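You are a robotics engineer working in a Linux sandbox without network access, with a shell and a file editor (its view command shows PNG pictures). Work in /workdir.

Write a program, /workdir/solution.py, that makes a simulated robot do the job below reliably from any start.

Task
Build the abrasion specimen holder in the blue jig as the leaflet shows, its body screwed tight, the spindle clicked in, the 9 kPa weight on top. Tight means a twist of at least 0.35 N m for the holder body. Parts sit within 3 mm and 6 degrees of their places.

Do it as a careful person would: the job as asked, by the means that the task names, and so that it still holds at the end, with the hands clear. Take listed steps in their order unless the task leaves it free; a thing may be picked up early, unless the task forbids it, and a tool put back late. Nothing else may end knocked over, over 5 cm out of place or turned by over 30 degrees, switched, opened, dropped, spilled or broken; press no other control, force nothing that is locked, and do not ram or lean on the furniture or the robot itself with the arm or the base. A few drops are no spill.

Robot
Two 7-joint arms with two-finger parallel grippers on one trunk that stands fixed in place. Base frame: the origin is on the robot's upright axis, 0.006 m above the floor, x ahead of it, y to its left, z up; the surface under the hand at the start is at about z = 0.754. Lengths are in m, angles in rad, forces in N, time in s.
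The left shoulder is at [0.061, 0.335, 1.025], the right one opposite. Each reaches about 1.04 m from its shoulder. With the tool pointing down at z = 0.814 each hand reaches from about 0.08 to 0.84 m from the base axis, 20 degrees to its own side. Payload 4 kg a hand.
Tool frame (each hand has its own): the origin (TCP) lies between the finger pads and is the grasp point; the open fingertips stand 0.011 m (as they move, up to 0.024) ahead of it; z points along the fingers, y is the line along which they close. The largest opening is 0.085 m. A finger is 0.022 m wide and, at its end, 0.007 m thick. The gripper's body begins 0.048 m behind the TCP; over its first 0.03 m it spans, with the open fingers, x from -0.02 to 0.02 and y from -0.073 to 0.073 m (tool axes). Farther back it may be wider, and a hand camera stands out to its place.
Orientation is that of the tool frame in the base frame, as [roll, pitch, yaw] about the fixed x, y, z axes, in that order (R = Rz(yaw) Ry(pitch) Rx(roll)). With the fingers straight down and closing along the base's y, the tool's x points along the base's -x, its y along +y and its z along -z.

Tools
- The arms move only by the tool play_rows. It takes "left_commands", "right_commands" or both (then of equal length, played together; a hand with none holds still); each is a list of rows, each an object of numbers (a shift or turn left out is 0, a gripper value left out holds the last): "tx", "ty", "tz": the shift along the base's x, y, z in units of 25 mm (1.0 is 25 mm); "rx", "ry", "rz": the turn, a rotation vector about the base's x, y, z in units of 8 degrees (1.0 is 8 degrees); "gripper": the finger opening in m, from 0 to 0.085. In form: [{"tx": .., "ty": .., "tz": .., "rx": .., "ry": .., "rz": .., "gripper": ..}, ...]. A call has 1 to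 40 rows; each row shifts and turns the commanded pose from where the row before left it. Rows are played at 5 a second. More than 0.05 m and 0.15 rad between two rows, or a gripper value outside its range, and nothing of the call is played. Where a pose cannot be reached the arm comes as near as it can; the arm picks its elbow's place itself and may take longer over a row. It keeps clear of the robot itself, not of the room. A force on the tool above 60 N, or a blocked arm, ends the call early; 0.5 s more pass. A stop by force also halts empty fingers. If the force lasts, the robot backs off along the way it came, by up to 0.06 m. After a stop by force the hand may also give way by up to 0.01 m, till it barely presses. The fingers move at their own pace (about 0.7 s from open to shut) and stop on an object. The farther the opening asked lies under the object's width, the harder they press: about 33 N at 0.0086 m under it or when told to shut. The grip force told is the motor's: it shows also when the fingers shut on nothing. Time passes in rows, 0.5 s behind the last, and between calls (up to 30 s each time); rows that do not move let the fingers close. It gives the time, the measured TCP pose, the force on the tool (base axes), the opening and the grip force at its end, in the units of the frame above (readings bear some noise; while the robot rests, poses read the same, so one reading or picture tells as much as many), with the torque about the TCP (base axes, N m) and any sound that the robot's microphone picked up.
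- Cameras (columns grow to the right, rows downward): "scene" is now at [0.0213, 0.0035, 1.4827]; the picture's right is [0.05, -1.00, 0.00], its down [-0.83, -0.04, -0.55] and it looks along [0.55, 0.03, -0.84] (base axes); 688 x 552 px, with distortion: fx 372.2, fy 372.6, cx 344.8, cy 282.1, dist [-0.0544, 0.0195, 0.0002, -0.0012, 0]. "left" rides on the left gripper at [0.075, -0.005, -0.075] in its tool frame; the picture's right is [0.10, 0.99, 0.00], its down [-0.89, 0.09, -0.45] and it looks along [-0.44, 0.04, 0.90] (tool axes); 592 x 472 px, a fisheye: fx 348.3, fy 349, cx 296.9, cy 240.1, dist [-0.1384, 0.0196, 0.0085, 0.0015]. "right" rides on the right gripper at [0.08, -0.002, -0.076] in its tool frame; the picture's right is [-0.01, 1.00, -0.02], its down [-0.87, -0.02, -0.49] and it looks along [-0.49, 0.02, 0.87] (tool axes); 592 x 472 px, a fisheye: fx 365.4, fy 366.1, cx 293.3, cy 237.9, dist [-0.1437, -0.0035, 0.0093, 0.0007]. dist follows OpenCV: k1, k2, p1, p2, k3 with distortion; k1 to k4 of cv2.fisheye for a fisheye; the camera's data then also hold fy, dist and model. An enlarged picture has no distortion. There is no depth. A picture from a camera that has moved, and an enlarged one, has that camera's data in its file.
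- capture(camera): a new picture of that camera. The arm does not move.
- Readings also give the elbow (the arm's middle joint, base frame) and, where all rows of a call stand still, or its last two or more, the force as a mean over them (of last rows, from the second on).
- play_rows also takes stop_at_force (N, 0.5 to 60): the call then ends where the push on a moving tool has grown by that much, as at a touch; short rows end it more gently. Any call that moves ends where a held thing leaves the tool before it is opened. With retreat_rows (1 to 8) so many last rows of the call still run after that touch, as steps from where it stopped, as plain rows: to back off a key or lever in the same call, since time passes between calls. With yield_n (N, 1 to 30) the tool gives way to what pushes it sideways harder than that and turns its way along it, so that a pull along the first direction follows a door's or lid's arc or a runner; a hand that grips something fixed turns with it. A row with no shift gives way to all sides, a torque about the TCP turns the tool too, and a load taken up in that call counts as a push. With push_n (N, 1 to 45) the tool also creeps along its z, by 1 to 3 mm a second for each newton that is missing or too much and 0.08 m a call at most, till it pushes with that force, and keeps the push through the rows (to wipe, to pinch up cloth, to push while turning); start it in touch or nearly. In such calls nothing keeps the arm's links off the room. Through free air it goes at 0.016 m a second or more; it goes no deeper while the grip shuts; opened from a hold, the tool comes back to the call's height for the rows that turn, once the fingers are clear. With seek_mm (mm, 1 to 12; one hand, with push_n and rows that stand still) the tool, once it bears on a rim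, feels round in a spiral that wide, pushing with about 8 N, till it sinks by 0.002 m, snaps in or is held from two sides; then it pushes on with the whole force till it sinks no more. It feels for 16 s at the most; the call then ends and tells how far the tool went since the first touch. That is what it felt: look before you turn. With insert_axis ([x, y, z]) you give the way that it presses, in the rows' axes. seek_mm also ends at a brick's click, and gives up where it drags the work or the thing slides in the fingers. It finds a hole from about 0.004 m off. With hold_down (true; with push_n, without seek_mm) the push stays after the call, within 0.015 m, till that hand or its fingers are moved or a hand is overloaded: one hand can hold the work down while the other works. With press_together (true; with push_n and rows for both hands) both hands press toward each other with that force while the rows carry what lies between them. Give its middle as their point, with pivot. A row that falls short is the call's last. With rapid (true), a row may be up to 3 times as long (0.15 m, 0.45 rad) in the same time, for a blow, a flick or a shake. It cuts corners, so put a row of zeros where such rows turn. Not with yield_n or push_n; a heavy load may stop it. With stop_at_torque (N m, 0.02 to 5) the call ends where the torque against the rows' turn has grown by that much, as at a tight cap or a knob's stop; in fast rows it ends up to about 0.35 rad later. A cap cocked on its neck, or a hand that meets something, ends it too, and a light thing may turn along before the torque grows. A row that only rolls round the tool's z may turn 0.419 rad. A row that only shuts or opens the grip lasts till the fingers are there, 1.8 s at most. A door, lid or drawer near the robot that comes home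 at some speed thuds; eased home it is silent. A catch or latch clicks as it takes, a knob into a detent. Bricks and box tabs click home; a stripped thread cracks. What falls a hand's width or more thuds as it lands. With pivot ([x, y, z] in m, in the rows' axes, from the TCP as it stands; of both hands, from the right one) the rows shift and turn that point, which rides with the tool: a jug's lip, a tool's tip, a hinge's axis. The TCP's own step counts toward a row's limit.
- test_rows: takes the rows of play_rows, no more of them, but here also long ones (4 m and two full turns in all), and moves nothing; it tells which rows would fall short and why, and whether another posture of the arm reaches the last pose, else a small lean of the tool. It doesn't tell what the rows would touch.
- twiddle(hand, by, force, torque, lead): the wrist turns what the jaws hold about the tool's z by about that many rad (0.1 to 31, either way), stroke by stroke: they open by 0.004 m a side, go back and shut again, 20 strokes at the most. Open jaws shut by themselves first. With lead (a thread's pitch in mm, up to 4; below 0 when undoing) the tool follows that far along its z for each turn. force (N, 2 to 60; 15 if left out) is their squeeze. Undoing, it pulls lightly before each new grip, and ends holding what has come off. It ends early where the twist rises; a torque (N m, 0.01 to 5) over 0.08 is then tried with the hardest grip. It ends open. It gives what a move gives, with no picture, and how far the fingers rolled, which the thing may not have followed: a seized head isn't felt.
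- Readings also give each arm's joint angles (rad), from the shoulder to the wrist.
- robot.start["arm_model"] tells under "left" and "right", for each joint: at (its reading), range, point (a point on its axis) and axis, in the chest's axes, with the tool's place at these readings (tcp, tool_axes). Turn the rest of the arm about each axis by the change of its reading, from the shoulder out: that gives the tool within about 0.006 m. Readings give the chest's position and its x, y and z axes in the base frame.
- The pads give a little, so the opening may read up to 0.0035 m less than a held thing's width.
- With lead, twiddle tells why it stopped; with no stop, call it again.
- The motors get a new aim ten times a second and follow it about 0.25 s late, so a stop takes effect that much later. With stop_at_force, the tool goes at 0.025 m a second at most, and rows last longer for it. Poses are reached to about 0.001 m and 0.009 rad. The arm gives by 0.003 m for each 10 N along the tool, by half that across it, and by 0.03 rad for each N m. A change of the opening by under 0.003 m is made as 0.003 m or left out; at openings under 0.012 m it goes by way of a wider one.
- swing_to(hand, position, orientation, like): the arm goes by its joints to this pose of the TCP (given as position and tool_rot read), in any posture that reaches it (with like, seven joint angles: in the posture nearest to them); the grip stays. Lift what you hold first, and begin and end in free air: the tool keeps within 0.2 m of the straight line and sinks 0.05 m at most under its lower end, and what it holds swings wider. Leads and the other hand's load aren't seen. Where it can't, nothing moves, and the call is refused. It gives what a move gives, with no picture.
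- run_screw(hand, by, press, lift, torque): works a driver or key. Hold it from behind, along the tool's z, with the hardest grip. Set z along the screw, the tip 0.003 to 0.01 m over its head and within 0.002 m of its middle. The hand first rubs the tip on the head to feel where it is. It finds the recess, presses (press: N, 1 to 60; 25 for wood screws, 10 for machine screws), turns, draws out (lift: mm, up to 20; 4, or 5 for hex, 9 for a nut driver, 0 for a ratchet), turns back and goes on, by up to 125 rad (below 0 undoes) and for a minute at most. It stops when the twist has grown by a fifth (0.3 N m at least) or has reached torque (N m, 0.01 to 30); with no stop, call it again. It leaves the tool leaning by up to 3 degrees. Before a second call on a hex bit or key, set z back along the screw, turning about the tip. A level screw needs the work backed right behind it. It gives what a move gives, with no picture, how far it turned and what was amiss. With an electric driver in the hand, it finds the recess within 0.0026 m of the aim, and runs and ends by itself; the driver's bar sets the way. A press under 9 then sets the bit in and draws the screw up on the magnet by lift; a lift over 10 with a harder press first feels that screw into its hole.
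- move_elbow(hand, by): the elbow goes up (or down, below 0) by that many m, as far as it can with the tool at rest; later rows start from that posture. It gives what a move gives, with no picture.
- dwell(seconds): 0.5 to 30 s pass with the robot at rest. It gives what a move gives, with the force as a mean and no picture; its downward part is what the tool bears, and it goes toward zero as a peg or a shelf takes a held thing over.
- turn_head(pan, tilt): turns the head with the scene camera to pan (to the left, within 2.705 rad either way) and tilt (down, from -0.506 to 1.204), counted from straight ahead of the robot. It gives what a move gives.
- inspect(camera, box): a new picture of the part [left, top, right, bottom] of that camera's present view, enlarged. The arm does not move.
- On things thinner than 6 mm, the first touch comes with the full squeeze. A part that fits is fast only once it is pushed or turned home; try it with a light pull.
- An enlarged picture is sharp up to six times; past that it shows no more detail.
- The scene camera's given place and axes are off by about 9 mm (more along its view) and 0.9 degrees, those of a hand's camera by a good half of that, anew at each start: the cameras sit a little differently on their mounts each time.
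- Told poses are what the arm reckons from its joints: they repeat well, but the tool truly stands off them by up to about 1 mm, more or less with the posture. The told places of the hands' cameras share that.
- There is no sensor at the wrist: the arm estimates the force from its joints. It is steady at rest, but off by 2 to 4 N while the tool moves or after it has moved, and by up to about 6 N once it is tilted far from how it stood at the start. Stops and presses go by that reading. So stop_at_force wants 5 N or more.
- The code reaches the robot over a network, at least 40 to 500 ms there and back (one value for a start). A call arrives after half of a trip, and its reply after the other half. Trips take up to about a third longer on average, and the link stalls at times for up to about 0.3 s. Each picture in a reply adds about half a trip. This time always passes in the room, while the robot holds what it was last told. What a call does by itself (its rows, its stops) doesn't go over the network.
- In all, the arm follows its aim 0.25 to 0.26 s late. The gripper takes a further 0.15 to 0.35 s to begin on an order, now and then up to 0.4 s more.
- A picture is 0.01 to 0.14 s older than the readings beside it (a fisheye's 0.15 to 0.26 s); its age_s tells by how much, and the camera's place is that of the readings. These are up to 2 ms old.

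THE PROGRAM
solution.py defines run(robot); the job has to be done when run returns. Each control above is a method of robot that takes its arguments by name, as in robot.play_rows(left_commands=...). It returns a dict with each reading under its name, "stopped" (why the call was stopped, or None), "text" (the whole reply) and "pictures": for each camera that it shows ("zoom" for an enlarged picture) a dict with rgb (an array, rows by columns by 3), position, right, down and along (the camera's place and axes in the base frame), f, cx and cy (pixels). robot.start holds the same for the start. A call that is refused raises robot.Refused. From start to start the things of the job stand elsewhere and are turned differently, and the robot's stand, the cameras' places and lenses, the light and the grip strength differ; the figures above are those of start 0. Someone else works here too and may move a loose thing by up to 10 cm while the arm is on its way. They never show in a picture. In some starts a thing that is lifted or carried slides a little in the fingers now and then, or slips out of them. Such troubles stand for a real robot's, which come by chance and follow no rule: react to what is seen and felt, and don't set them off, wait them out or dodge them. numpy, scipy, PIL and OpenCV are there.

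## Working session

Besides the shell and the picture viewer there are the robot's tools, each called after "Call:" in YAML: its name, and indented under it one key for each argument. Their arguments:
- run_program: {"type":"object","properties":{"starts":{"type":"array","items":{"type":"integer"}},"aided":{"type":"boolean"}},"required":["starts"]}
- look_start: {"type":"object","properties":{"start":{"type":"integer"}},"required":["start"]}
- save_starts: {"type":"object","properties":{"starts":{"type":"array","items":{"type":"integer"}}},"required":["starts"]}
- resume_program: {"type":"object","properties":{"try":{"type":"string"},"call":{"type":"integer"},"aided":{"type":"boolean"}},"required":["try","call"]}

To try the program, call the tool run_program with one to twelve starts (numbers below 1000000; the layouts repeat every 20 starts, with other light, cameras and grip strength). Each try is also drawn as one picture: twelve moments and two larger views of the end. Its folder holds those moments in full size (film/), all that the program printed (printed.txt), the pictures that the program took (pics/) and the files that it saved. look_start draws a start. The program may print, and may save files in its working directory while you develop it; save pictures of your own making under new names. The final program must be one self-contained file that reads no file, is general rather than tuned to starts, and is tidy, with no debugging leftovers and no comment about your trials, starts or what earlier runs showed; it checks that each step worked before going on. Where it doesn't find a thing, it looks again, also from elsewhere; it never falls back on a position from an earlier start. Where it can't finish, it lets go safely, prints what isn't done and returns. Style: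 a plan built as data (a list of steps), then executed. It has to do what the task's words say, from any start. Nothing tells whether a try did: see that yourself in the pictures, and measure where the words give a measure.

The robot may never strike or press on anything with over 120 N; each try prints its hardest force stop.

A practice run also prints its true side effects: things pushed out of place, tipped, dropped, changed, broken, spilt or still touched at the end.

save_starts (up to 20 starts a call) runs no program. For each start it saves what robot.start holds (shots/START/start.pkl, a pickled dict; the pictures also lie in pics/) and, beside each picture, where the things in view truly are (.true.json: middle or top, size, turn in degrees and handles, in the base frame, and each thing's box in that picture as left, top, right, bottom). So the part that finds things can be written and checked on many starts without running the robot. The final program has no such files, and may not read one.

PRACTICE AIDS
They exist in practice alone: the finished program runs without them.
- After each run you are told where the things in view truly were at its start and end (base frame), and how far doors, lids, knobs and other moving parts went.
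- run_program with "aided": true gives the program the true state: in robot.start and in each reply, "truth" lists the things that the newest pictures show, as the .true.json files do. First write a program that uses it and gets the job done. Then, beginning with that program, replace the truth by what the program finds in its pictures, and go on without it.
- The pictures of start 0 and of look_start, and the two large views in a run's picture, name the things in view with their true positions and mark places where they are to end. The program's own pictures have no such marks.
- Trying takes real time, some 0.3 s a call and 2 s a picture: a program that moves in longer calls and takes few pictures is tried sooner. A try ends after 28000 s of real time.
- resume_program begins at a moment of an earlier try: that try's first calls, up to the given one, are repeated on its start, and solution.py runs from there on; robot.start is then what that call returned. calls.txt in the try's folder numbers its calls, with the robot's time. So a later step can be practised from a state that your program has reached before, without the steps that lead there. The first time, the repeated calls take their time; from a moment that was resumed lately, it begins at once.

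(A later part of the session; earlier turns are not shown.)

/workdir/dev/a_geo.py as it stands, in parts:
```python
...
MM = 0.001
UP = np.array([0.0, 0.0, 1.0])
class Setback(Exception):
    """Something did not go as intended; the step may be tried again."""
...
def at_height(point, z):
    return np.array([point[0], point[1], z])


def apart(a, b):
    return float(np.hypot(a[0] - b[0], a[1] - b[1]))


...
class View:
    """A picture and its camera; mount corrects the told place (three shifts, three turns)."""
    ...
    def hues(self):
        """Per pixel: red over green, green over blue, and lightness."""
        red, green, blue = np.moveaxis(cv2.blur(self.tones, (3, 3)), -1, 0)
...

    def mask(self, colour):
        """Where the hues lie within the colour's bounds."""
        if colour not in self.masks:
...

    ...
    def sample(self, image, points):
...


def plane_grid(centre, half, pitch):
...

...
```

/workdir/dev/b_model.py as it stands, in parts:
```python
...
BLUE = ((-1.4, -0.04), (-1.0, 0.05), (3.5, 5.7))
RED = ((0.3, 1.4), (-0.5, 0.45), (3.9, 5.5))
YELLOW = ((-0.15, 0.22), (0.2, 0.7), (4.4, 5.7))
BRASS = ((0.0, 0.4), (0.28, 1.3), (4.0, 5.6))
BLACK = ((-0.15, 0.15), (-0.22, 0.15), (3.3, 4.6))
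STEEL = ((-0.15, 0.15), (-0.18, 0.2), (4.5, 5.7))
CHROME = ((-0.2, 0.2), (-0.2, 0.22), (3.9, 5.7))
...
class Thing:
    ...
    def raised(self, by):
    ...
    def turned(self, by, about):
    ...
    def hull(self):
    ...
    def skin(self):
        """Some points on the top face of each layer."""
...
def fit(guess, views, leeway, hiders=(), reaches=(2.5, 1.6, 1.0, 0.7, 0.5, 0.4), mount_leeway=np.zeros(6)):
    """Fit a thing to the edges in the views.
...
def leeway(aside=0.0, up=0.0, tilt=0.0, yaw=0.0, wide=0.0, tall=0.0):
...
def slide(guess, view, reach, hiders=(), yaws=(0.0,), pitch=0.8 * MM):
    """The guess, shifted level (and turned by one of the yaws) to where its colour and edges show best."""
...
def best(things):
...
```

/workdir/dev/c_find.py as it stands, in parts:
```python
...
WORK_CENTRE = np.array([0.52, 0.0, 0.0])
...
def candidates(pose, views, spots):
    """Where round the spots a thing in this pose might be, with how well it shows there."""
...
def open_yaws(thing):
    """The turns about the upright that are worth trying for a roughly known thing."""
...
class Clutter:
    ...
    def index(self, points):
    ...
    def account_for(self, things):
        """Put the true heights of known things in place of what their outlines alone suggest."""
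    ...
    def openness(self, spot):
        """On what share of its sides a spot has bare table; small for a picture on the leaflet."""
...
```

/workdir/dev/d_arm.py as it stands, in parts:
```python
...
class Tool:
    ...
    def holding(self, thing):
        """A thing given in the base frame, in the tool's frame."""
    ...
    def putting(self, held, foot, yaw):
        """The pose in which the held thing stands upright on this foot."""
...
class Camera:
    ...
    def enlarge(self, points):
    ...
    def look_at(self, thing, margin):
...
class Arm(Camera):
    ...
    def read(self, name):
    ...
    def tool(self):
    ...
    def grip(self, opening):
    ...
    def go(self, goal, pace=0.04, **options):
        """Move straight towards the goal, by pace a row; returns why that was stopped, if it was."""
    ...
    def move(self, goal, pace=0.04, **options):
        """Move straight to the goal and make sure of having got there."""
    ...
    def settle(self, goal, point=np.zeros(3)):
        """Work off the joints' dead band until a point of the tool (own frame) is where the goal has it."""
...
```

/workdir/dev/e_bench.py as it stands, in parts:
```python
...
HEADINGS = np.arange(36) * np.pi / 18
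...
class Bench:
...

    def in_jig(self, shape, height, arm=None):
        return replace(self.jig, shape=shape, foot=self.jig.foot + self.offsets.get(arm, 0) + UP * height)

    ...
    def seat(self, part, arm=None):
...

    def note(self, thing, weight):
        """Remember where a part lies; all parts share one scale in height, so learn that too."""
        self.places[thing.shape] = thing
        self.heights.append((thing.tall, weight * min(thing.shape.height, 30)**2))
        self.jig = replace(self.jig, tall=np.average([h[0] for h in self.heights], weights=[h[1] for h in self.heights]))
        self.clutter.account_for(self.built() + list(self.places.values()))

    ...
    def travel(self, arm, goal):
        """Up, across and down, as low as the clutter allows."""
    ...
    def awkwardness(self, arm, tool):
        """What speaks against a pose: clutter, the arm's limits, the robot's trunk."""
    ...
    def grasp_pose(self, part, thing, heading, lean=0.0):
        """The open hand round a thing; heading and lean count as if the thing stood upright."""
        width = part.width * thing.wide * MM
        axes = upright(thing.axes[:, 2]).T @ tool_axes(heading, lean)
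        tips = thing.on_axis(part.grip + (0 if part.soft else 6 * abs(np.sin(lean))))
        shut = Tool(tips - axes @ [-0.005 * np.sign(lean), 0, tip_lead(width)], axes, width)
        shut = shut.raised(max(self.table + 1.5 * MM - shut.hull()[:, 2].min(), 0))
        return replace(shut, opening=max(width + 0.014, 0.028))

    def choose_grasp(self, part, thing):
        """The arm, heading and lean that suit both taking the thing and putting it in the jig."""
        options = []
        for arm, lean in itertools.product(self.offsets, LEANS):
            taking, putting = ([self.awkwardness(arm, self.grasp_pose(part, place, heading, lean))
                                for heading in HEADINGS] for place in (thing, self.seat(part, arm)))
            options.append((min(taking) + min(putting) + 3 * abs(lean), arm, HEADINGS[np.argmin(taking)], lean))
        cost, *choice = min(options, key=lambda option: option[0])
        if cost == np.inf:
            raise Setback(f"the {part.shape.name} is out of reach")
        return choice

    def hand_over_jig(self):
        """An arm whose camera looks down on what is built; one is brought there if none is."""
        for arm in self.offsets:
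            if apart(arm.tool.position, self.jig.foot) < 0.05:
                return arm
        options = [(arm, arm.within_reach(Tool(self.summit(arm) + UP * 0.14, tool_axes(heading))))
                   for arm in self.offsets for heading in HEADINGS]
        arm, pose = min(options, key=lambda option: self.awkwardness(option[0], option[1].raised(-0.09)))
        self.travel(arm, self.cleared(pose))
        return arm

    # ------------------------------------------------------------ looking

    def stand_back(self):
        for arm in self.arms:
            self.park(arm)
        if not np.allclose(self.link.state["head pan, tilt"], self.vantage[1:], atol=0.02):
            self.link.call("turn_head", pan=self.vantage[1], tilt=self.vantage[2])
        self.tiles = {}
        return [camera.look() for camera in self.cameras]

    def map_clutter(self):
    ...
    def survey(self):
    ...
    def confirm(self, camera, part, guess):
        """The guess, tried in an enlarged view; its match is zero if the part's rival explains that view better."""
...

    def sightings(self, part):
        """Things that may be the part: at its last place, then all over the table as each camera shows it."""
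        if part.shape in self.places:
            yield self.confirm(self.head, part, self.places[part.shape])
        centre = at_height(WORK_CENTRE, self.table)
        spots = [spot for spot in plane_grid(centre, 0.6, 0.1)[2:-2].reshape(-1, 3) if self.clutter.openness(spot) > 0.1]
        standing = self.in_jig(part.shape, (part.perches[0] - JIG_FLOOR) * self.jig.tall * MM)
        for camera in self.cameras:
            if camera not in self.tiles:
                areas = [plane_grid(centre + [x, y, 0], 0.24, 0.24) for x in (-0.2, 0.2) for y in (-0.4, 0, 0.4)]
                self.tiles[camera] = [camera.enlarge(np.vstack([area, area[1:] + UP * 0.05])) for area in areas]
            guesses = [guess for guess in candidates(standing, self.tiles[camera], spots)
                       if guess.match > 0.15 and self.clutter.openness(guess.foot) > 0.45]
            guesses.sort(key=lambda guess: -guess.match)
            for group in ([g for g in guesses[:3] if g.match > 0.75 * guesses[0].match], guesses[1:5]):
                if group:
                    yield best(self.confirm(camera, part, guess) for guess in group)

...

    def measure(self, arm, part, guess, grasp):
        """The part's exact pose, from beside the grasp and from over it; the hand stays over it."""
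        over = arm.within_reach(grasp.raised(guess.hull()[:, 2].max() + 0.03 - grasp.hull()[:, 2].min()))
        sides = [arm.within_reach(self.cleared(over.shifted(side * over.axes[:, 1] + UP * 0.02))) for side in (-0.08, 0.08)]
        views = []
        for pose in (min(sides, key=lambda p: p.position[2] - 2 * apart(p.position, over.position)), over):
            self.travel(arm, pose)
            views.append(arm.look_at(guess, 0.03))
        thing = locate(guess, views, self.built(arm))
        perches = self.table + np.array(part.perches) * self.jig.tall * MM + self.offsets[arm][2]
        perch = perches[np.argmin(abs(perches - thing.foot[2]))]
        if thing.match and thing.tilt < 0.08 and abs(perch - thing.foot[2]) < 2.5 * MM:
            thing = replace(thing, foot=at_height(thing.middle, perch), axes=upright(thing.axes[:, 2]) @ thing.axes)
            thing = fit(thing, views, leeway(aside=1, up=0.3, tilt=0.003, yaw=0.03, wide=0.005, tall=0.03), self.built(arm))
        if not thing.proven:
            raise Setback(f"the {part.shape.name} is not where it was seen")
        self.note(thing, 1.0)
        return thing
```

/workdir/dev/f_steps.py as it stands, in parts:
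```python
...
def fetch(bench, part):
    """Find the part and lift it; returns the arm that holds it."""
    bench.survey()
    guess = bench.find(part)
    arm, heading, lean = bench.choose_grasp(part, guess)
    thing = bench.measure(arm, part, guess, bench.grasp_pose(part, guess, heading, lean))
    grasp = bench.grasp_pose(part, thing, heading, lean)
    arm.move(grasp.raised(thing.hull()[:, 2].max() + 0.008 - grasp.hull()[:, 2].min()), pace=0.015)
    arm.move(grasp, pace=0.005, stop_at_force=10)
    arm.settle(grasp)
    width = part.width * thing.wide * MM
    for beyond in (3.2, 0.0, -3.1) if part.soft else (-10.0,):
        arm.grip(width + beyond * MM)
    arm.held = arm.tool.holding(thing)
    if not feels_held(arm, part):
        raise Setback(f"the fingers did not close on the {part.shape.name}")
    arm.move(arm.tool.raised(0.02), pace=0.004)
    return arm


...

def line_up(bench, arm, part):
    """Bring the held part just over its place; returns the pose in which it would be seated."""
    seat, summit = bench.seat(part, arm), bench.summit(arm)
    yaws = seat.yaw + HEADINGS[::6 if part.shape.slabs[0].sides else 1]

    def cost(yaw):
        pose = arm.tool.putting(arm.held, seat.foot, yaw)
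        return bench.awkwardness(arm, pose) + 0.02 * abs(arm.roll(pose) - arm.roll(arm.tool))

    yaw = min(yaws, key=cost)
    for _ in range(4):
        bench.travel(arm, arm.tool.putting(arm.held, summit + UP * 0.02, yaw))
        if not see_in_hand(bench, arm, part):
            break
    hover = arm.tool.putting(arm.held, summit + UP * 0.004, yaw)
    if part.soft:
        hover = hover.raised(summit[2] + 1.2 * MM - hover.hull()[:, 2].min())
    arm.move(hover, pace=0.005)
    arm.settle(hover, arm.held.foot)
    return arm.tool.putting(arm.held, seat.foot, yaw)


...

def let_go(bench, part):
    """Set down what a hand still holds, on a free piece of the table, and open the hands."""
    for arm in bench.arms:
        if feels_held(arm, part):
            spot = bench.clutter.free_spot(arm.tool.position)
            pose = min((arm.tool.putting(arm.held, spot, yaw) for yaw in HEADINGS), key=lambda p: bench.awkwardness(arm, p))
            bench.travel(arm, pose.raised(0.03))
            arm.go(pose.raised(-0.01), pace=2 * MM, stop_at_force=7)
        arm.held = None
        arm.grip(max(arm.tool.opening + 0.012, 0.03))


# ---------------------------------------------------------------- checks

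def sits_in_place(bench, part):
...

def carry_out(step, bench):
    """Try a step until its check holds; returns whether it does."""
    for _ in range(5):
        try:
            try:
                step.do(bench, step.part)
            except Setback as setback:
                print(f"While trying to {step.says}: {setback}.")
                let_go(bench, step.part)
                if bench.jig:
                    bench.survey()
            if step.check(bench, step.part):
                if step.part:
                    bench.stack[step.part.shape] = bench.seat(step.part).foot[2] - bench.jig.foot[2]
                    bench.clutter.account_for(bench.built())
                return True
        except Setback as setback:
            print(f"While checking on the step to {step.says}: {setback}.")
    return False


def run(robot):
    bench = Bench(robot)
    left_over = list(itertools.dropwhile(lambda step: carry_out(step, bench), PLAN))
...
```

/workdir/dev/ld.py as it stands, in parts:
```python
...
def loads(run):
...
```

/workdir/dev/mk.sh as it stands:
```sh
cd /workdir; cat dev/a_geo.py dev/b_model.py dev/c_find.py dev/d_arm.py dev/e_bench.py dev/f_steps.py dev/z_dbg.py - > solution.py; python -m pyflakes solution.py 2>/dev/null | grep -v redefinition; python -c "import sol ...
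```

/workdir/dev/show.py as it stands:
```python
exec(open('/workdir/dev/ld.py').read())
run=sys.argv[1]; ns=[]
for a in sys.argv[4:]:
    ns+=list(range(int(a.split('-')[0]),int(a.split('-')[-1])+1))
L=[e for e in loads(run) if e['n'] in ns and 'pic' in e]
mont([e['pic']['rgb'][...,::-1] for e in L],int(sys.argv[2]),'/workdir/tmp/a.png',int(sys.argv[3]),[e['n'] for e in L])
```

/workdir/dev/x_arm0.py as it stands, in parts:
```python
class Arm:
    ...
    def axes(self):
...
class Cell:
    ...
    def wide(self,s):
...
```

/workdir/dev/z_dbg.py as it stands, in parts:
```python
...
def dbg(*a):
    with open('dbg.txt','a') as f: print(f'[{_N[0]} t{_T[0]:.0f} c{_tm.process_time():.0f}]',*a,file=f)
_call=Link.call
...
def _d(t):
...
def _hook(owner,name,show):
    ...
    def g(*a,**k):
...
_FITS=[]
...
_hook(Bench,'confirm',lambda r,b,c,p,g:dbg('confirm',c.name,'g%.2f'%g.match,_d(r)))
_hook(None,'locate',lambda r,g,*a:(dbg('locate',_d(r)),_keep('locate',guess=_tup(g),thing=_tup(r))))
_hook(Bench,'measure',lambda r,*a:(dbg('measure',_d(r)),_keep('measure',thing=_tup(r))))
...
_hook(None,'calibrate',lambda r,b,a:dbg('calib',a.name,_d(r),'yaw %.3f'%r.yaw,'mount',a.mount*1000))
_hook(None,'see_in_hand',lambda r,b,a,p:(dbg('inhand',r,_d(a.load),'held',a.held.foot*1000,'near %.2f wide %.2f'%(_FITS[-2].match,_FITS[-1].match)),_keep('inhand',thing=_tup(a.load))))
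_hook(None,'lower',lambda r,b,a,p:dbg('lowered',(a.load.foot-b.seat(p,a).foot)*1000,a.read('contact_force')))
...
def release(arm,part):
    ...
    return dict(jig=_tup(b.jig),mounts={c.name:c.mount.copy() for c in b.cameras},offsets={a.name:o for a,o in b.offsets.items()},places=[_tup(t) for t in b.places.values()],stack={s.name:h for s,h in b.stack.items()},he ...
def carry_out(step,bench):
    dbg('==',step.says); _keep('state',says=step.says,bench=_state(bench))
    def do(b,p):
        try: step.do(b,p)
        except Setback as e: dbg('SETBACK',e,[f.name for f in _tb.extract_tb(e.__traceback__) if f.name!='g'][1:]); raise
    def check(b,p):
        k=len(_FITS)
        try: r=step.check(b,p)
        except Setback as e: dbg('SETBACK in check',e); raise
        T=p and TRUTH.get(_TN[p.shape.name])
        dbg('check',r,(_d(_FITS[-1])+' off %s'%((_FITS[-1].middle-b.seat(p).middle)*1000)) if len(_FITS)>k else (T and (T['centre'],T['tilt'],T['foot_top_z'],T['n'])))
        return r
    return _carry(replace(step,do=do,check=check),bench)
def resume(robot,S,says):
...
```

```bash
cd /workdir
cat > dev/res.py <<'E'
import sys,pickle,base64
exec(open('/workdir/dev/ld.py').read())
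e=[e for e in loads(sys.argv[1]) if e.get('tag')=='state' and e['says'].startswith(sys.argv[2])][0]
n=sys.argv[3] if len(sys.argv)>3 else None
print(f'''
import base64 as _b64
_S=_pk.loads(_b64.b64decode({base64.b64encode(pickle.dumps(e['bench']))!r})); _SAYS={e['says']!r}
def run(robot):
    bench,steps=resume(robot,_S,_SAYS)
    for step in steps[:{n}]:
        if not carry_out(step,bench): print('FAILED',step.says); break
''')
E
python - <<'E'
import re
p='/workdir/dev/f_steps.py'; s=open(p).read()
old=s[s.index("    arm.move(grasp.raised(thing.hull()"):s.index("def line_up")]
new='''    width = part.width * thing.wide * MM
    over = grasp.raised(thing.hull()[:, 2].max() + 0.004 - grasp.hull()[:, 2].min())
    arm.move(over, pace=0.012)
    arm.settle(over)
    if part.soft:
        arm.grip(width + 4.2 * MM)
        arm.go(grasp, pace=MM, stop_at_force=7)
        arm.grip(width + 1.0 * MM)
        arm.grip(width - 2.2 * MM)
    else:
        arm.move(grasp, pace=0.005, stop_at_force=10)
        arm.settle(grasp)
        arm.grip(width - 0.01)
    arm.held = arm.tool.holding(thing)
    if not feels_held(arm, part):
        raise Setback(f"the fingers did not close on the {part.shape.name}")
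    arm.move(arm.tool.raised(0.02), pace=0.004)
    see_in_hand(bench, arm, part)
    return arm


def feels_held(arm, part):
    return bool(arm.held) and (part.soft or abs(arm.tool.opening - part.width * arm.held.wide * MM) < 4.5 * MM)


def see_in_hand(bench, arm, part):
    """Look how the part sits between the fingers now; returns whether it has slid."""
    expected, built = arm.load, bench.built(arm)
    view = arm.look_at(expected, 0.02)
    if part.soft:
        if view.sample(view.mask(part.shape.colour), expected.raised(2 * MM).skin()).mean() < 0.5:
            raise Setback(f"the {part.shape.name} is not seen between the fingers")
        return False
    seen = fit(expected, [view], leeway(aside=1, up=0.3, tilt=0.005, yaw=0.02), built)
    tipped = [expected.turned(arm.tool.axes[:, 1] * angle, arm.tool.position).raised(rise)
              for angle in np.linspace(-0.24, 0.24, 9) for rise in np.linspace(-0.009, 0.006, 6)]
    slid = best(slide(thing, view, 0.012, built) for thing in tipped)
    slid = fit(slid, [view], leeway(aside=2, up=2, tilt=0.04, yaw=0.05), built)
    if slid.match > seen.match + 0.05:
        seen = slid
    if seen.match < 0.8 * part.shape.proof:
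        raise Setback(f"the {part.shape.name} is not seen between the fingers")
    arm.held = arm.tool.holding(seen)
    return np.linalg.norm(seen.foot - expected.foot) > 2 * MM


'''
s=s.replace(old,new); open(p,'w').write(s)
p='/workdir/dev/e_bench.py'; s=open(p).read()
s=s.replace('''        shut = shut.raised(max(self.table + 1.5 * MM - shut.hull()[:, 2].min(), 0))
''','''        if not part.soft:
            shut = shut.raised(max(self.table + 1.5 * MM - shut.hull()[:, 2].min(), 0))
''')
open(p,'w').write(s)
p='/workdir/dev/z_dbg.py'; s=open(p).read()
s=s.replace("'near %.2f wide %.2f'%(_FITS[-2].match,_FITS[-1].match))","'near %.2f wide %.2f'%(_FITS[-2].match,_FITS[-1].match),'open',a.tool.opening,a.read('grasp_force'))")
open(p,'w').write(s)
E
python dev/res.py 015_start28 "lay the cloth" | sh dev/mk.sh
```

```text
(no output)
```

Call:
resume_program:
  try: "015_start28"
  call: 188
  aided: true

```text
start 28: the program ran to its end; ended at 465 s after 141 calls; force stops 0; side effects: none; picture: runs/016_start28/film.png
truly, at the start (base frame, m): clamp ring middle [0.503, -0.249, 0.801], turned 51.0 degrees; cloth specimen middle [0.481, 0.074, 0.816], turned -133.0 degrees; foam disc middle [0.524, 0.12, 0.817], turned -133.0 degrees; brass insert middle [0.275, -0.328, 0.805], turned -91.0 degrees; thin loading weight middle [0.385, -0.227, 0.802], turned 133.0 degrees; holder body middle [0.34, 0.044, 0.811], turned 18.0 degrees; holder spindle middle [0.448, 0.038, 0.857], turned -133.0 degrees; lab bottle middle [0.438, -0.436, 0.866], turned 33.0 degrees; disc stand middle [0.489, 0.082, 0.807], turned -133.0 degrees; thick loading weight middle [0.355, -0.356, 0.807], turned -132.0 degrees; label middle [0.52, 0.395, 0.87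], turned -99.0 degrees; label feeder middle [0.564, 0.388, 0.831], turned -99.0 degrees; leaflet middle [0.762, -0.114, 0.93], turned -109.0 degrees
truly, at the end (base frame, m): clamp ring middle [0.47, -0.125, 0.81], turned 81.0 degrees; cloth specimen middle [0.47, -0.125, 0.805], turned 130.0 degrees; foam disc middle [0.908, -0.423, 0.794], turned -68.0 degrees; brass insert middle [0.275, -0.328, 0.805], turned -91.0 degrees; thin loading weight middle [0.385, -0.227, 0.802], turned 133.0 degrees; holder body middle [0.34, 0.044, 0.811], turned 18.0 degrees; holder spindle middle [0.448, 0.038, 0.857], turned -133.0 degrees; lab bottle middle [0.438, -0.436, 0.866], turned 33.0 degrees; label middle [0.52, 0.395, 0.87], turned -99.0 degrees; leaflet middle [0.762, -0.114, 0.93], turned -109.0 degrees; label feeder middle [0.564, 0.388, 0.831], turned -99.0 degrees; blue mailer right front ear middle [0.449, 0.618, 0.794], turned to -0.0 degrees (shut 90.0, open 0.0); crease tester load arm middle [1.093, -0.301, 1.093], turned to 90.0 degrees (shut 0.0, open 90.0); blue mailer right inner wall middle [0.558, 0.582, 0.794], turned to 0.0 degrees (shut 90.0, open 0.0); thick loading weight middle [0.355, -0.356, 0.807], turned -132.0 degrees; blue mailer right wall top middle [0.544, 0.613, 0.794], turned to 0.0 degrees (shut 90.0, open 0.0)
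truly, parts that move: blue mailer right front ear turns from 90 (shut) to 0 (open) degrees: -0 at the start, -0 to -0 on the way, -0 at the end; blue mailer right inner wall turns from 90 (shut) to 0 (open) degrees: 0 at the start, 0 to 0 on the way, 0 at the end; blue mailer right wall top turns from 90 (shut) to 0 (open) degrees: 0 at the start, 0 to 0 on the way, 0 at the end; blue mailer right outer wall turns from 90 (shut) to 0 (open) degrees: -0 at the start, -0 to -0 on the way, -0 at the end; blue mailer front wall turns from 90 (shut) to 0 (open) degrees: 0 at the start, 0 to 0 on the way, 0 at the end; crease tester load arm turns from 0 (shut) to 90 (open) degrees: 90 at the start, 90 to 90 on the way, 90 at the end
While trying to lay the foam disc on the cloth: the foam disc is not seen between the fingers.
While checking on the step to lay the foam disc on the cloth: the hand did not get to its place.
While trying to lay the foam disc on the cloth: the hand did not get to its place.
While checking on the step to lay the foam disc on the cloth: stopped in row 3 (right hand): the held thing left the tool; the commanded pose is now the measured one.
While trying to lay the foam disc on the cloth: the foam disc is not where it was seen.
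While checking on the step to lay the foam disc on the cloth: the hand did not get to its place.
While trying to lay the foam disc on the cloth: the foam disc is not where it was seen.
While checking on the step to lay the foam disc on the cloth: the hand did not get to its place.
While trying to lay the foam disc on the cloth: the foam disc is not where it was seen.
While checking on the step to lay the foam disc on the cloth: the hand did not get to its place.
FAILED lay the foam disc on the cloth
```

```bash
cd /workdir; cut -c1-230 runs/016_start28/dbg.txt
```

```text
[6 t277 c1] == lay the cloth specimen in the ring
[10 t277 c1] confirm scene g0.93 cloth specimen m0.36 at [481.9  73.5 815.2] tilt 0.0 w0.965 t0.965 err [129.9 192.5  22.9] ttilt 0 h0.001
[17 t277 c2] confirm scene g0.98 cloth specimen m0.87 at [ 341.7 -114.3  814.9] tilt 0.0 w0.940 t0.942 err [-10.3   4.7  22.6] ttilt 0 h0.001
[17 t277 c2] grasp right hd 2.27 lean 0.00 awk 0.04
[22 t290 c2] locate cloth specimen m0.73 at [ 352.7 -118.8  791.6] tilt 0.2 w0.969 t0.946 err [ 0.7  0.2 -0.7] ttilt 0 h0.001
[22 t290 c2] measure cloth specimen m0.78 at [ 352.7 -118.8  791.9] tilt 0.0 w0.966 t0.939 err [ 0.7  0.2 -0.4] ttilt 0 h0.001
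[27 t298 c2]   call {'stop_at_force': 7} ['stopped in row 8 (right hand): force']
[31 t302 c2] inhand False cloth specimen m0.78 at [ 353.1 -118.8  810.8] tilt 0.1 w0.966 t0.939 err [ 0.1  1.2 -5.5] ttilt 8 h0.001 held [ 0.01  0.78 23.46] near 0.73 wide 0.78 open 0.0343 0.1
[34 t305 c2] inhand False cloth specimen m0.78 at [ 470.9 -124.7  837.2] tilt 0.3 w0.966 t0.939 err [ 0.9  1.3 -5.1] ttilt 8 h0.001 held [ 0.01  0.78 23.46] near 0.73 wide 0.78 open 0.0343 0.1
[40 t312 c2] release [-0.4, 3.1, 0.5] 0.0343
[43 t315 c2] check True ([0.47, -0.125, 0.805], 0, [0.805, 0.806], 43)
[43 t315 c2] == lay the foam disc on the cloth
[50 t326 c3] confirm scene g0.97 foam disc m0.97 at [524.4 118.5 815.2] tilt 0.0 w0.971 t0.961 err [ 0.4 -1.5 -0.4] ttilt 0 h0.003
[50 t326 c3] grasp right hd 0.00 lean 0.00 awk 0.10
[55 t334 c3] locate foam disc m0.93 at [524.7 119.6 815.4] tilt 0.5 w0.973 t0.950 err [ 0.6 -0.4 -0.2] ttilt 0 h0.003
[55 t334 c3] measure foam disc m0.92 at [524.4 119.7 815. ] tilt 0.0 w0.973 t0.950 err [ 0.4 -0.3 -0.5] ttilt 0 h0.003
[67 t349 c3] SETBACK the foam disc is not seen between the fingers ['lay_in', 'fetch', 'see_in_hand']
[70 t355 c3]   call {} ['right hand out of reach, approached as far as the arm can: row 2 (row 2: joint 4 at its end (1 is at the shoulder); short by 0.014 m and 0.0 rad)']
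[77 t363 c4] confirm scene g0.92 foam disc m0.44 at [528.  125.3 815. ] tilt 0.0 w0.971 t0.951 err [ 166.   570.3 -315.5] ttilt 30 h0.003
[84 t363 c5] confirm scene g0.60 foam disc m0.44 at [ 266.  -320.7  814.9] tilt 0.0 w0.973 t0.953 err [ -96.   124.3 -315.6] ttilt 30 h0.003
[85 t363 c5] confirm scene g0.53 foam disc m0.41 at [ 261.9 -316.1  814.9] tilt 0.0 w0.974 t0.952 err [-100.1  128.9 -315.6] ttilt 30 h0.003
[86 t363 c5] confirm scene g0.50 foam disc m0.78 at [ 905.5 -350.1  814.9] tilt 0.0 w0.974 t0.966 err [ 543.5   94.9 -315.6] ttilt 30 h0.003
[86 t363 c5] grasp right hd 0.17 lean 0.60 awk 0.07
[88 t373 c5] SETBACK the hand did not get to its place ['lay_in', 'fetch', 'measure', 'travel', 'move']
[90 t378 c5]   call {} ['stopped in row 3 (right hand): the held thing left the tool']
[97 t386 c5] confirm scene g0.78 foam disc m0.78 at [ 905.4 -350.1  814.9] tilt 0.0 w0.971 t0.978 err [-2.6 72.9 22.4] ttilt 180 h0.003
[97 t386 c5] grasp right hd 0.52 lean 0.60 awk 0.84
[104 t398 c6] locate foam disc m0.25 at [ 905.8 -356.7  773.5] tilt 0.2 w0.979 t0.955 err [ -2.2  66.3 -19.1] ttilt 180 h0.003
[104 t398 c6] SETBACK the foam disc is not where it was seen ['lay_in', 'fetch', 'measure']
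[108 t412 c6]   call {} ['right hand out of reach, approached as far as the arm can: row 10 (row 10: joint 4 at its end (1 is at the shoulder); short by 0.029 m and 0.0 rad)']
[115 t417 c6] confirm scene g0.78 foam disc m0.79 at [ 905.2 -351.6  814.9] tilt 0.0 w0.968 t0.972 err [-2.8 71.4 22.4] ttilt 180 h0.003
[115 t417 c6] grasp right hd 0.52 lean 0.60 awk 0.09
[120 t427 c7] locate foam disc m0.00 at [ 905.2 -351.6  814.9] tilt 0.0 w0.977 t0.956 err [-2.8 71.4 22.4] ttilt 180 h0.003
[120 t427 c7] SETBACK the foam disc is not where it was seen ['lay_in', 'fetch', 'measure']
[123 t435 c7]   call {} ['right hand out of reach, approached as far as the arm can: row 2 (row 2: joint 4 at its end (1 is at the shoulder); short by 0.024 m and 0.0 rad)']
[130 t441 c7] confirm scene g0.79 foam disc m0.78 at [ 905.3 -350.2  814.9] tilt 0.0 w0.966 t0.986 err [-2.7 72.8 22.4] ttilt 180 h0.003
[130 t441 c7] grasp right hd 0.35 lean 0.60 awk 0.76
[137 t453 c7] locate foam disc m0.26 at [ 905.5 -354.5  807.4] tilt 0.2 w0.975 t0.955 err [-2.5 68.5 14.8] ttilt 180 h0.003
[137 t453 c7] SETBACK the foam disc is not where it was seen ['lay_in', 'fetch', 'measure']
[141 t465 c7]   call {} ['right hand out of reach, approached as far as the arm can: row 9 (row 9: joint 4 at its end (1 is at the shoulder); short by 0.01 m and 0.0 rad)']
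```

View /workdir/runs/016_start28/film.png

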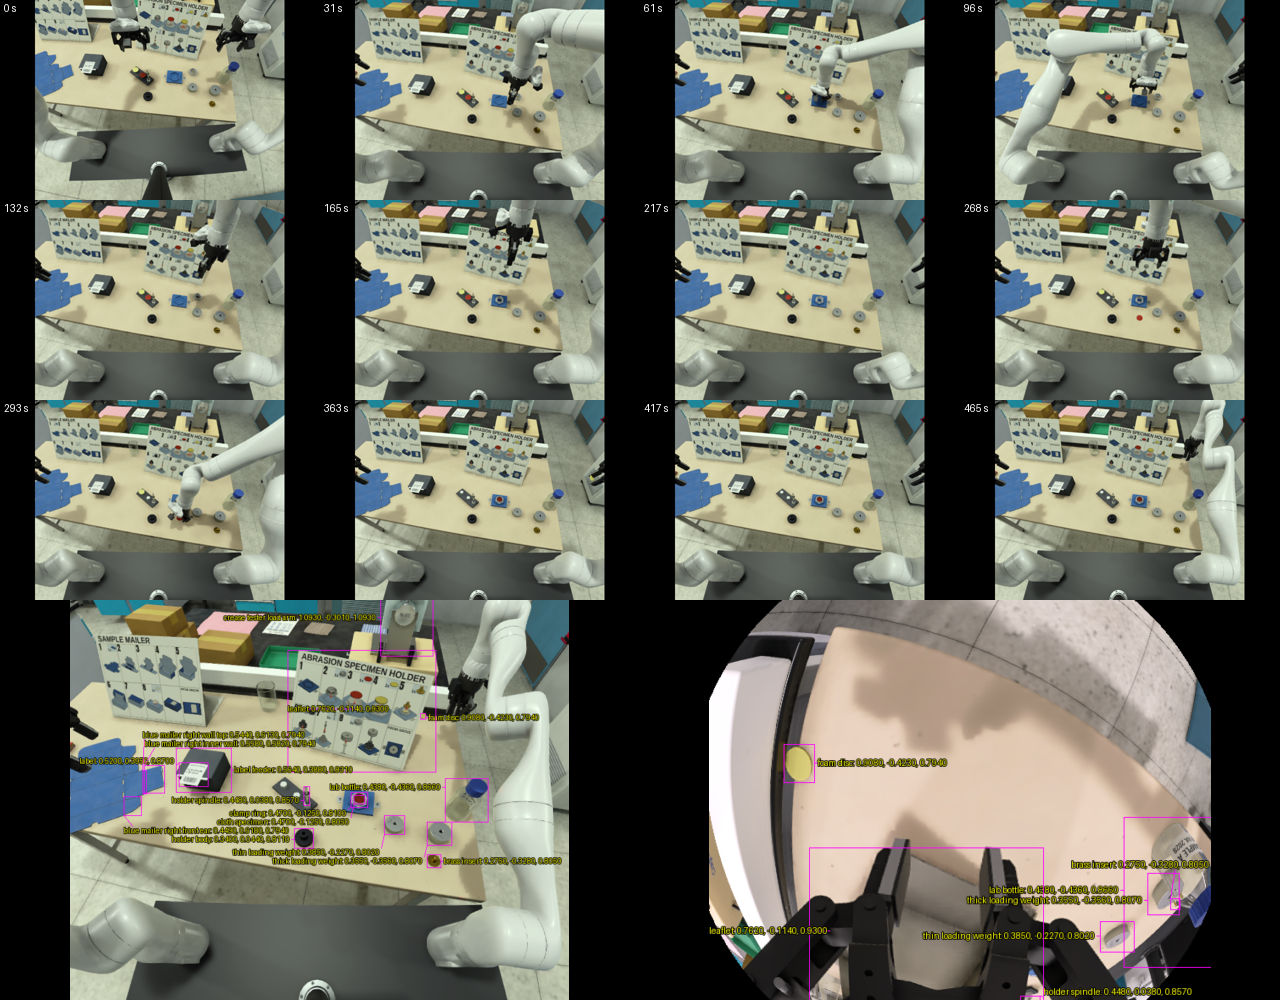

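```bash
cd /workdir && python dev/show.py 016_start28 3 500 31 34 43 55 67 86; cat > tmp/q.py <<'E'
exec(open('/workdir/dev/env.py').read())
for e in loads('016_start28'):
    if 'pic' in e and e['n'] in (31,34,43,55,67,86,50):
        v=View(e['pic']); h,w=v.rgb.shape[:2]; print(e['n'],v.rgb.shape,v.rgb[h//2,w//2],v.hues[h//2,w//2], v.hues[h//2+40,w//2],e['state']['right_joint angles'])
E
python tmp/q.py
```

```text
31 (592, 592, 3) [85 23 13] [0.764  0.2342 4.1528] [0.6346 0.2245 4.1606] [0.007, 0.634, -0.874, 2.07, 0.709, 0.768, 0.948]
34 (592, 592, 3) [114  35  21] [0.7561 0.265  4.3924] [0.6378 0.2279 4.3364] [-0.054, 0.733, -0.833, 1.714, 0.632, 0.99, 1.082]
43 (592, 592, 3) [93 25 13] [0.8084 0.2881 4.1769] [0.8461 0.2939 4.1807] [-0.072, 0.688, -0.862, 1.674, 0.583, 1.061, 1.121]
50 (548, 688, 3) [200 211 118] [-0.0471  0.4752  5.3243] [-0.0443  0.4664  5.3313] [-0.866, 0.087, -0.143, 1.525, -0.36, 1.679, -1.206]
55 (592, 592, 3) [182 180  82] [0.0074 0.631  5.1312] [0.0092 0.6366 5.1256] [0.532, 1.047, -0.677, 0.881, 0.586, 1.37, -1.054]
67 (592, 592, 3) [149 147  66] [0.0118 0.6447 4.9422] [0.0214 0.7067 4.6199] [0.538, 1.058, -0.66, 0.894, 0.579, 1.34, -1.056]
86 (548, 688, 3) [169 171 107] [-0.0213  0.3846  5.1549] [-0.0376  0.1125  4.9184] [-0.464, 0.082, 0.305, 1.534, -0.391, 1.696, -1.155]
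```

View /workdir/tmp/a.png

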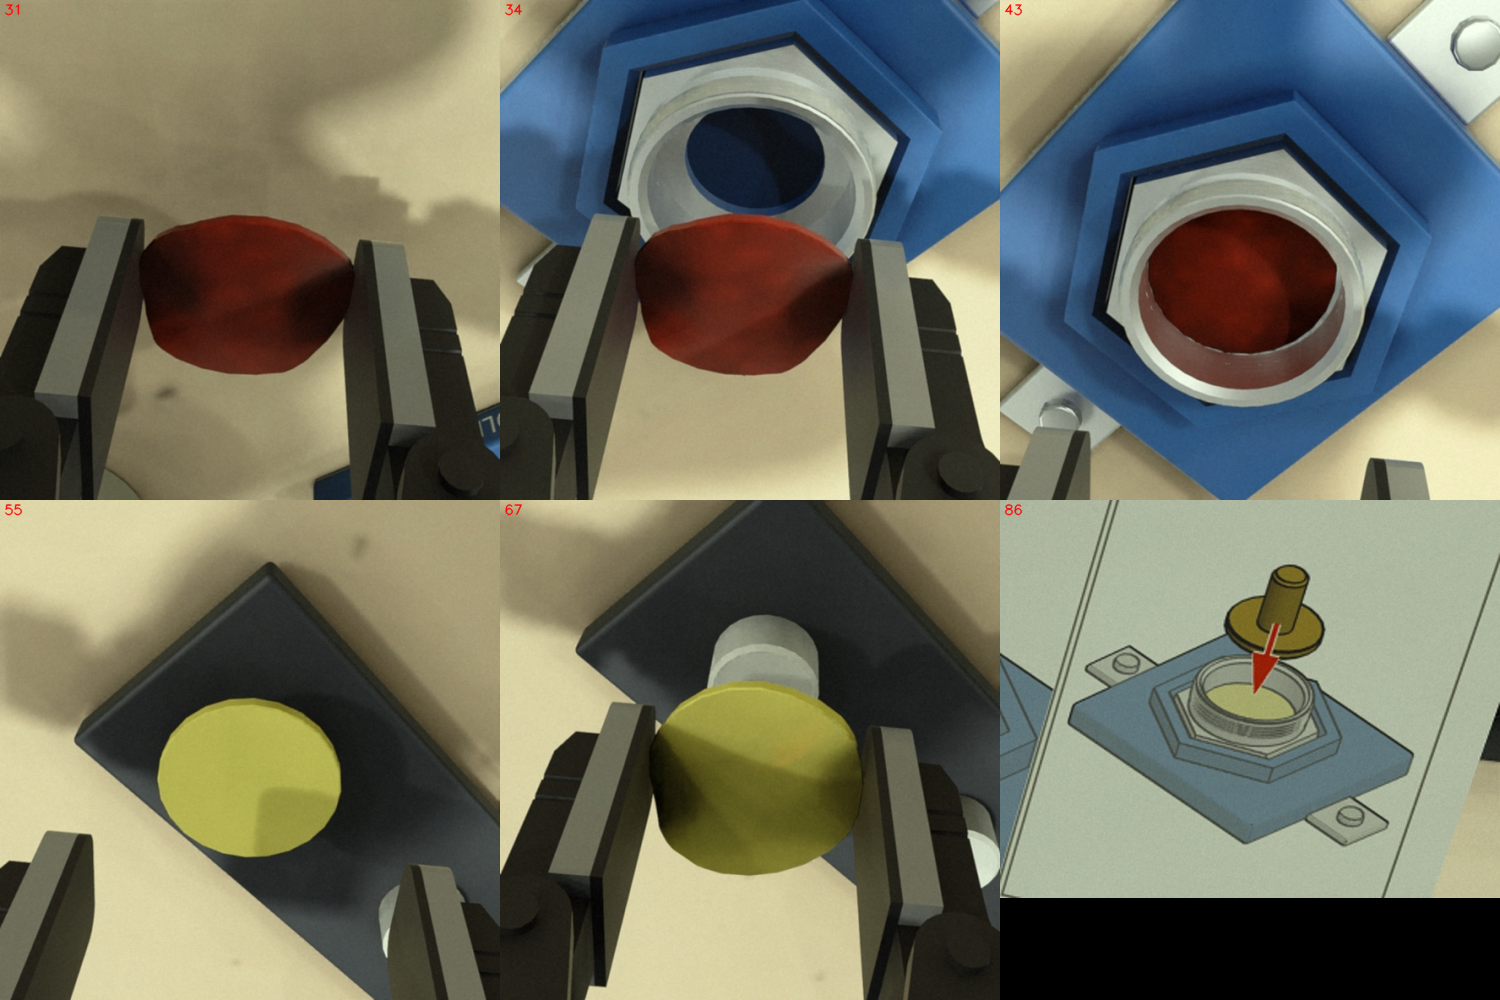

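```bash
cd /workdir
python - <<'E'
p='/workdir/dev/b_model.py'; s=open(p).read()
s=s.replace("RED = ((0.3, 1.4), (-0.5, 0.45), (3.9, 5.5))","RED = ((0.3, 1.4), (-0.5, 0.5), (3.55, 5.5))")
s=s.replace("YELLOW = ((-0.15, 0.22), (0.2, 0.7), (4.4, 5.7))","YELLOW = ((-0.15, 0.22), (0.2, 1.0), (3.9, 5.7))")
s=s.replace("BRASS = ((0.0, 0.4), (0.28, 1.3), (4.0, 5.6))","BRASS = ((0.0, 0.45), (0.28, 1.4), (3.8, 5.6))")
s=s.replace("BLACK = ((-0.15, 0.15), (-0.22, 0.15), (3.3, 4.6))","BLACK = ((-0.15, 0.15), (-0.22, 0.2), (3.3, 4.7))")
s=s.replace("STEEL = ((-0.15, 0.15), (-0.18, 0.2), (4.5, 5.7))","STEEL = ((-0.17, 0.15), (-0.2, 0.22), (4.3, 5.7))")
open(p,'w').write(s)

p='/workdir/dev/e_bench.py'; s=open(p).read()
old=s[s.index("    def sightings(self, part):"):s.index("    def measure(")]
new='''    def cross_check(self, camera, part, thing):
        """The thing at the height at which another camera sees it too; a picture on the leaflet fails this."""
        sight = camera.wide.camera()[0] - thing.middle
        guesses = [replace(thing, foot=thing.foot + sight * (z - thing.foot[2]) / sight[2], wide=self.jig.wide)
                   for z in self.perches(part)]
        for other in sorted(set(self.cameras) - {camera}, key=lambda c: apart(c.wide.camera()[0], thing.foot)):
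            view = other.look_at(thing, 0.05)
            seen = [fit(slide(guess, view, 0.008, self.built(), open_yaws(guess)), [view],
                        leeway(aside=1, yaw=0.1, wide=0.015, tall=0.05), self.built(), reaches=(1.6, 1.0, 0.7))
                    for guess in guesses]
            agreed = [(apart(guess.foot, there.foot), guess) for guess, there in zip(guesses, seen) if there.proven]
            if agreed:
                return min(agreed, key=lambda pair: pair[0])[1]
        return replace(thing, match=0.0)

    def sightings(self, part):
        """Things that may be the part: at its last place, then all over the table as each camera shows it."""
        if part.shape in self.places:
            yield self.confirm(self.head, part, self.places[part.shape])
        centre = at_height(WORK_CENTRE, self.table)
        spots = [spot for spot in plane_grid(centre, 0.6, 0.1)[2:-2].reshape(-1, 3) if self.clutter.openness(spot) > 0.1]
        standing = self.in_jig(part.shape, self.perches(part)[0] - self.jig.foot[2])
        for camera in self.cameras:
            if camera not in self.tiles:
                areas = [plane_grid(centre + [x, y, 0], 0.24, 0.24) for x in (-0.2, 0.2) for y in (-0.4, 0, 0.4)]
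                self.tiles[camera] = [camera.enlarge(np.vstack([area, area[1:] + UP * 0.05])) for area in areas]
            guesses = [guess for guess in candidates(standing, self.tiles[camera], spots)
                       if guess.match > 0.15 and self.clutter.openness(guess.foot) > 0.45]
            guesses.sort(key=lambda guess: -guess.match)
            guesses = [g for i, g in enumerate(guesses) if all(apart(g.foot, h.foot) > 0.012 for h in guesses[:i])]
            for group in ([g for g in guesses[:3] if g.match > 0.75 * guesses[0].match], guesses[1:5]):
                for thing in sorted((self.confirm(camera, part, guess) for guess in group), key=lambda t: -t.match):
                    if thing.proven:
                        yield self.cross_check(camera, part, thing)

    def find(self, part):
        for thing in self.sightings(part):
            if thing.proven:
                self.note(thing, 0.05)
                return replace(thing, wide=self.jig.wide, tall=self.jig.tall)
        self.vantage = next(self.vantages)
        raise Setback(f"the {part.shape.name} is nowhere to be seen")

'''
s=s.replace(old,new)
s=s.replace('''        perches = self.table + np.array(part.perches) * self.jig.tall * MM + self.offsets[arm][2]
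''','''        perches = self.perches(part) + self.offsets[arm][2]
''')
s=s.replace('''    def in_jig(self, shape''','''    def perches(self, part):
        return self.table + np.array(part.perches) * self.jig.tall * MM

    def in_jig(self, shape''')
open(p,'w').write(s)

p='/workdir/dev/f_steps.py'; s=open(p).read()
old=s[s.index("def let_go("):s.index("# ---------------------------------------------------------------- checks")]
new='''def let_go(bench, part):
    """Put what a hand still holds back where it came from, and open the hands."""
    for arm in bench.arms:
        if feels_held(arm, part):
            spot = bench.places[part.shape].foot
            pose = min((arm.tool.putting(arm.held, spot, yaw) for yaw in HEADINGS), key=lambda p: bench.awkwardness(arm, p))
            bench.travel(arm, pose.raised(0.025))
            arm.go(pose.raised(0 if part.soft else -0.005), pace=2 * MM, stop_at_force=7)
            release(arm, part)
        arm.held = None
        arm.grip(max(arm.tool.opening + 0.012, 0.03))


'''
s=s.replace(old,new)
old=s[s.index("def carry_out("):s.index("def run(")]
new='''def carry_out(step, bench):
    """Try a step until its check holds; returns whether it does."""
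    broken_off = False
    for _ in range(10):
        try:
            if broken_off:
                let_go(bench, step.part)
                if bench.jig:
                    bench.survey()
            else:
                step.do(bench, step.part)
            broken_off = False
            if step.check(bench, step.part):
                if step.part:
                    bench.add_to_stack(step.part)
                return True
        except Setback as setback:
            print(f"While trying to {step.says}: {setback}.")
            broken_off = True
    return False


'''
s=s.replace(old,new)
open(p,'w').write(s)
p='/workdir/dev/e_bench.py'; s=open(p).read()
s=s.replace('''    def note(self''','''    def add_to_stack(self, part):
        self.stack[part.shape] = self.seat(part).foot[2] - self.jig.foot[2]
        self.places.pop(part.shape, None)
        self.clutter.account_for(self.built())

    def note(self''')
open(p,'w').write(s)
p='/workdir/dev/z_dbg.py'; s=open(p).read()
s=s.replace("_hook(None,'locate'","_hook(Bench,'cross_check',lambda r,b,c,p,g:dbg('cross',_d(r),[round(f.match,2) for f in _FITS[-len(p.perches):]]))\n_hook(None,'locate'")
s=s.replace("c{_tm.process_time():.0f}]","c{_tm.process_time():.0f} r{_tm.time()-_R0:.0f}]").replace("_N=[0];","_R0=_tm.time(); _N=[0];")
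open(p,'w').write(s)
E
sh dev/mk.sh </dev/null; nproc
```

```text
2
```

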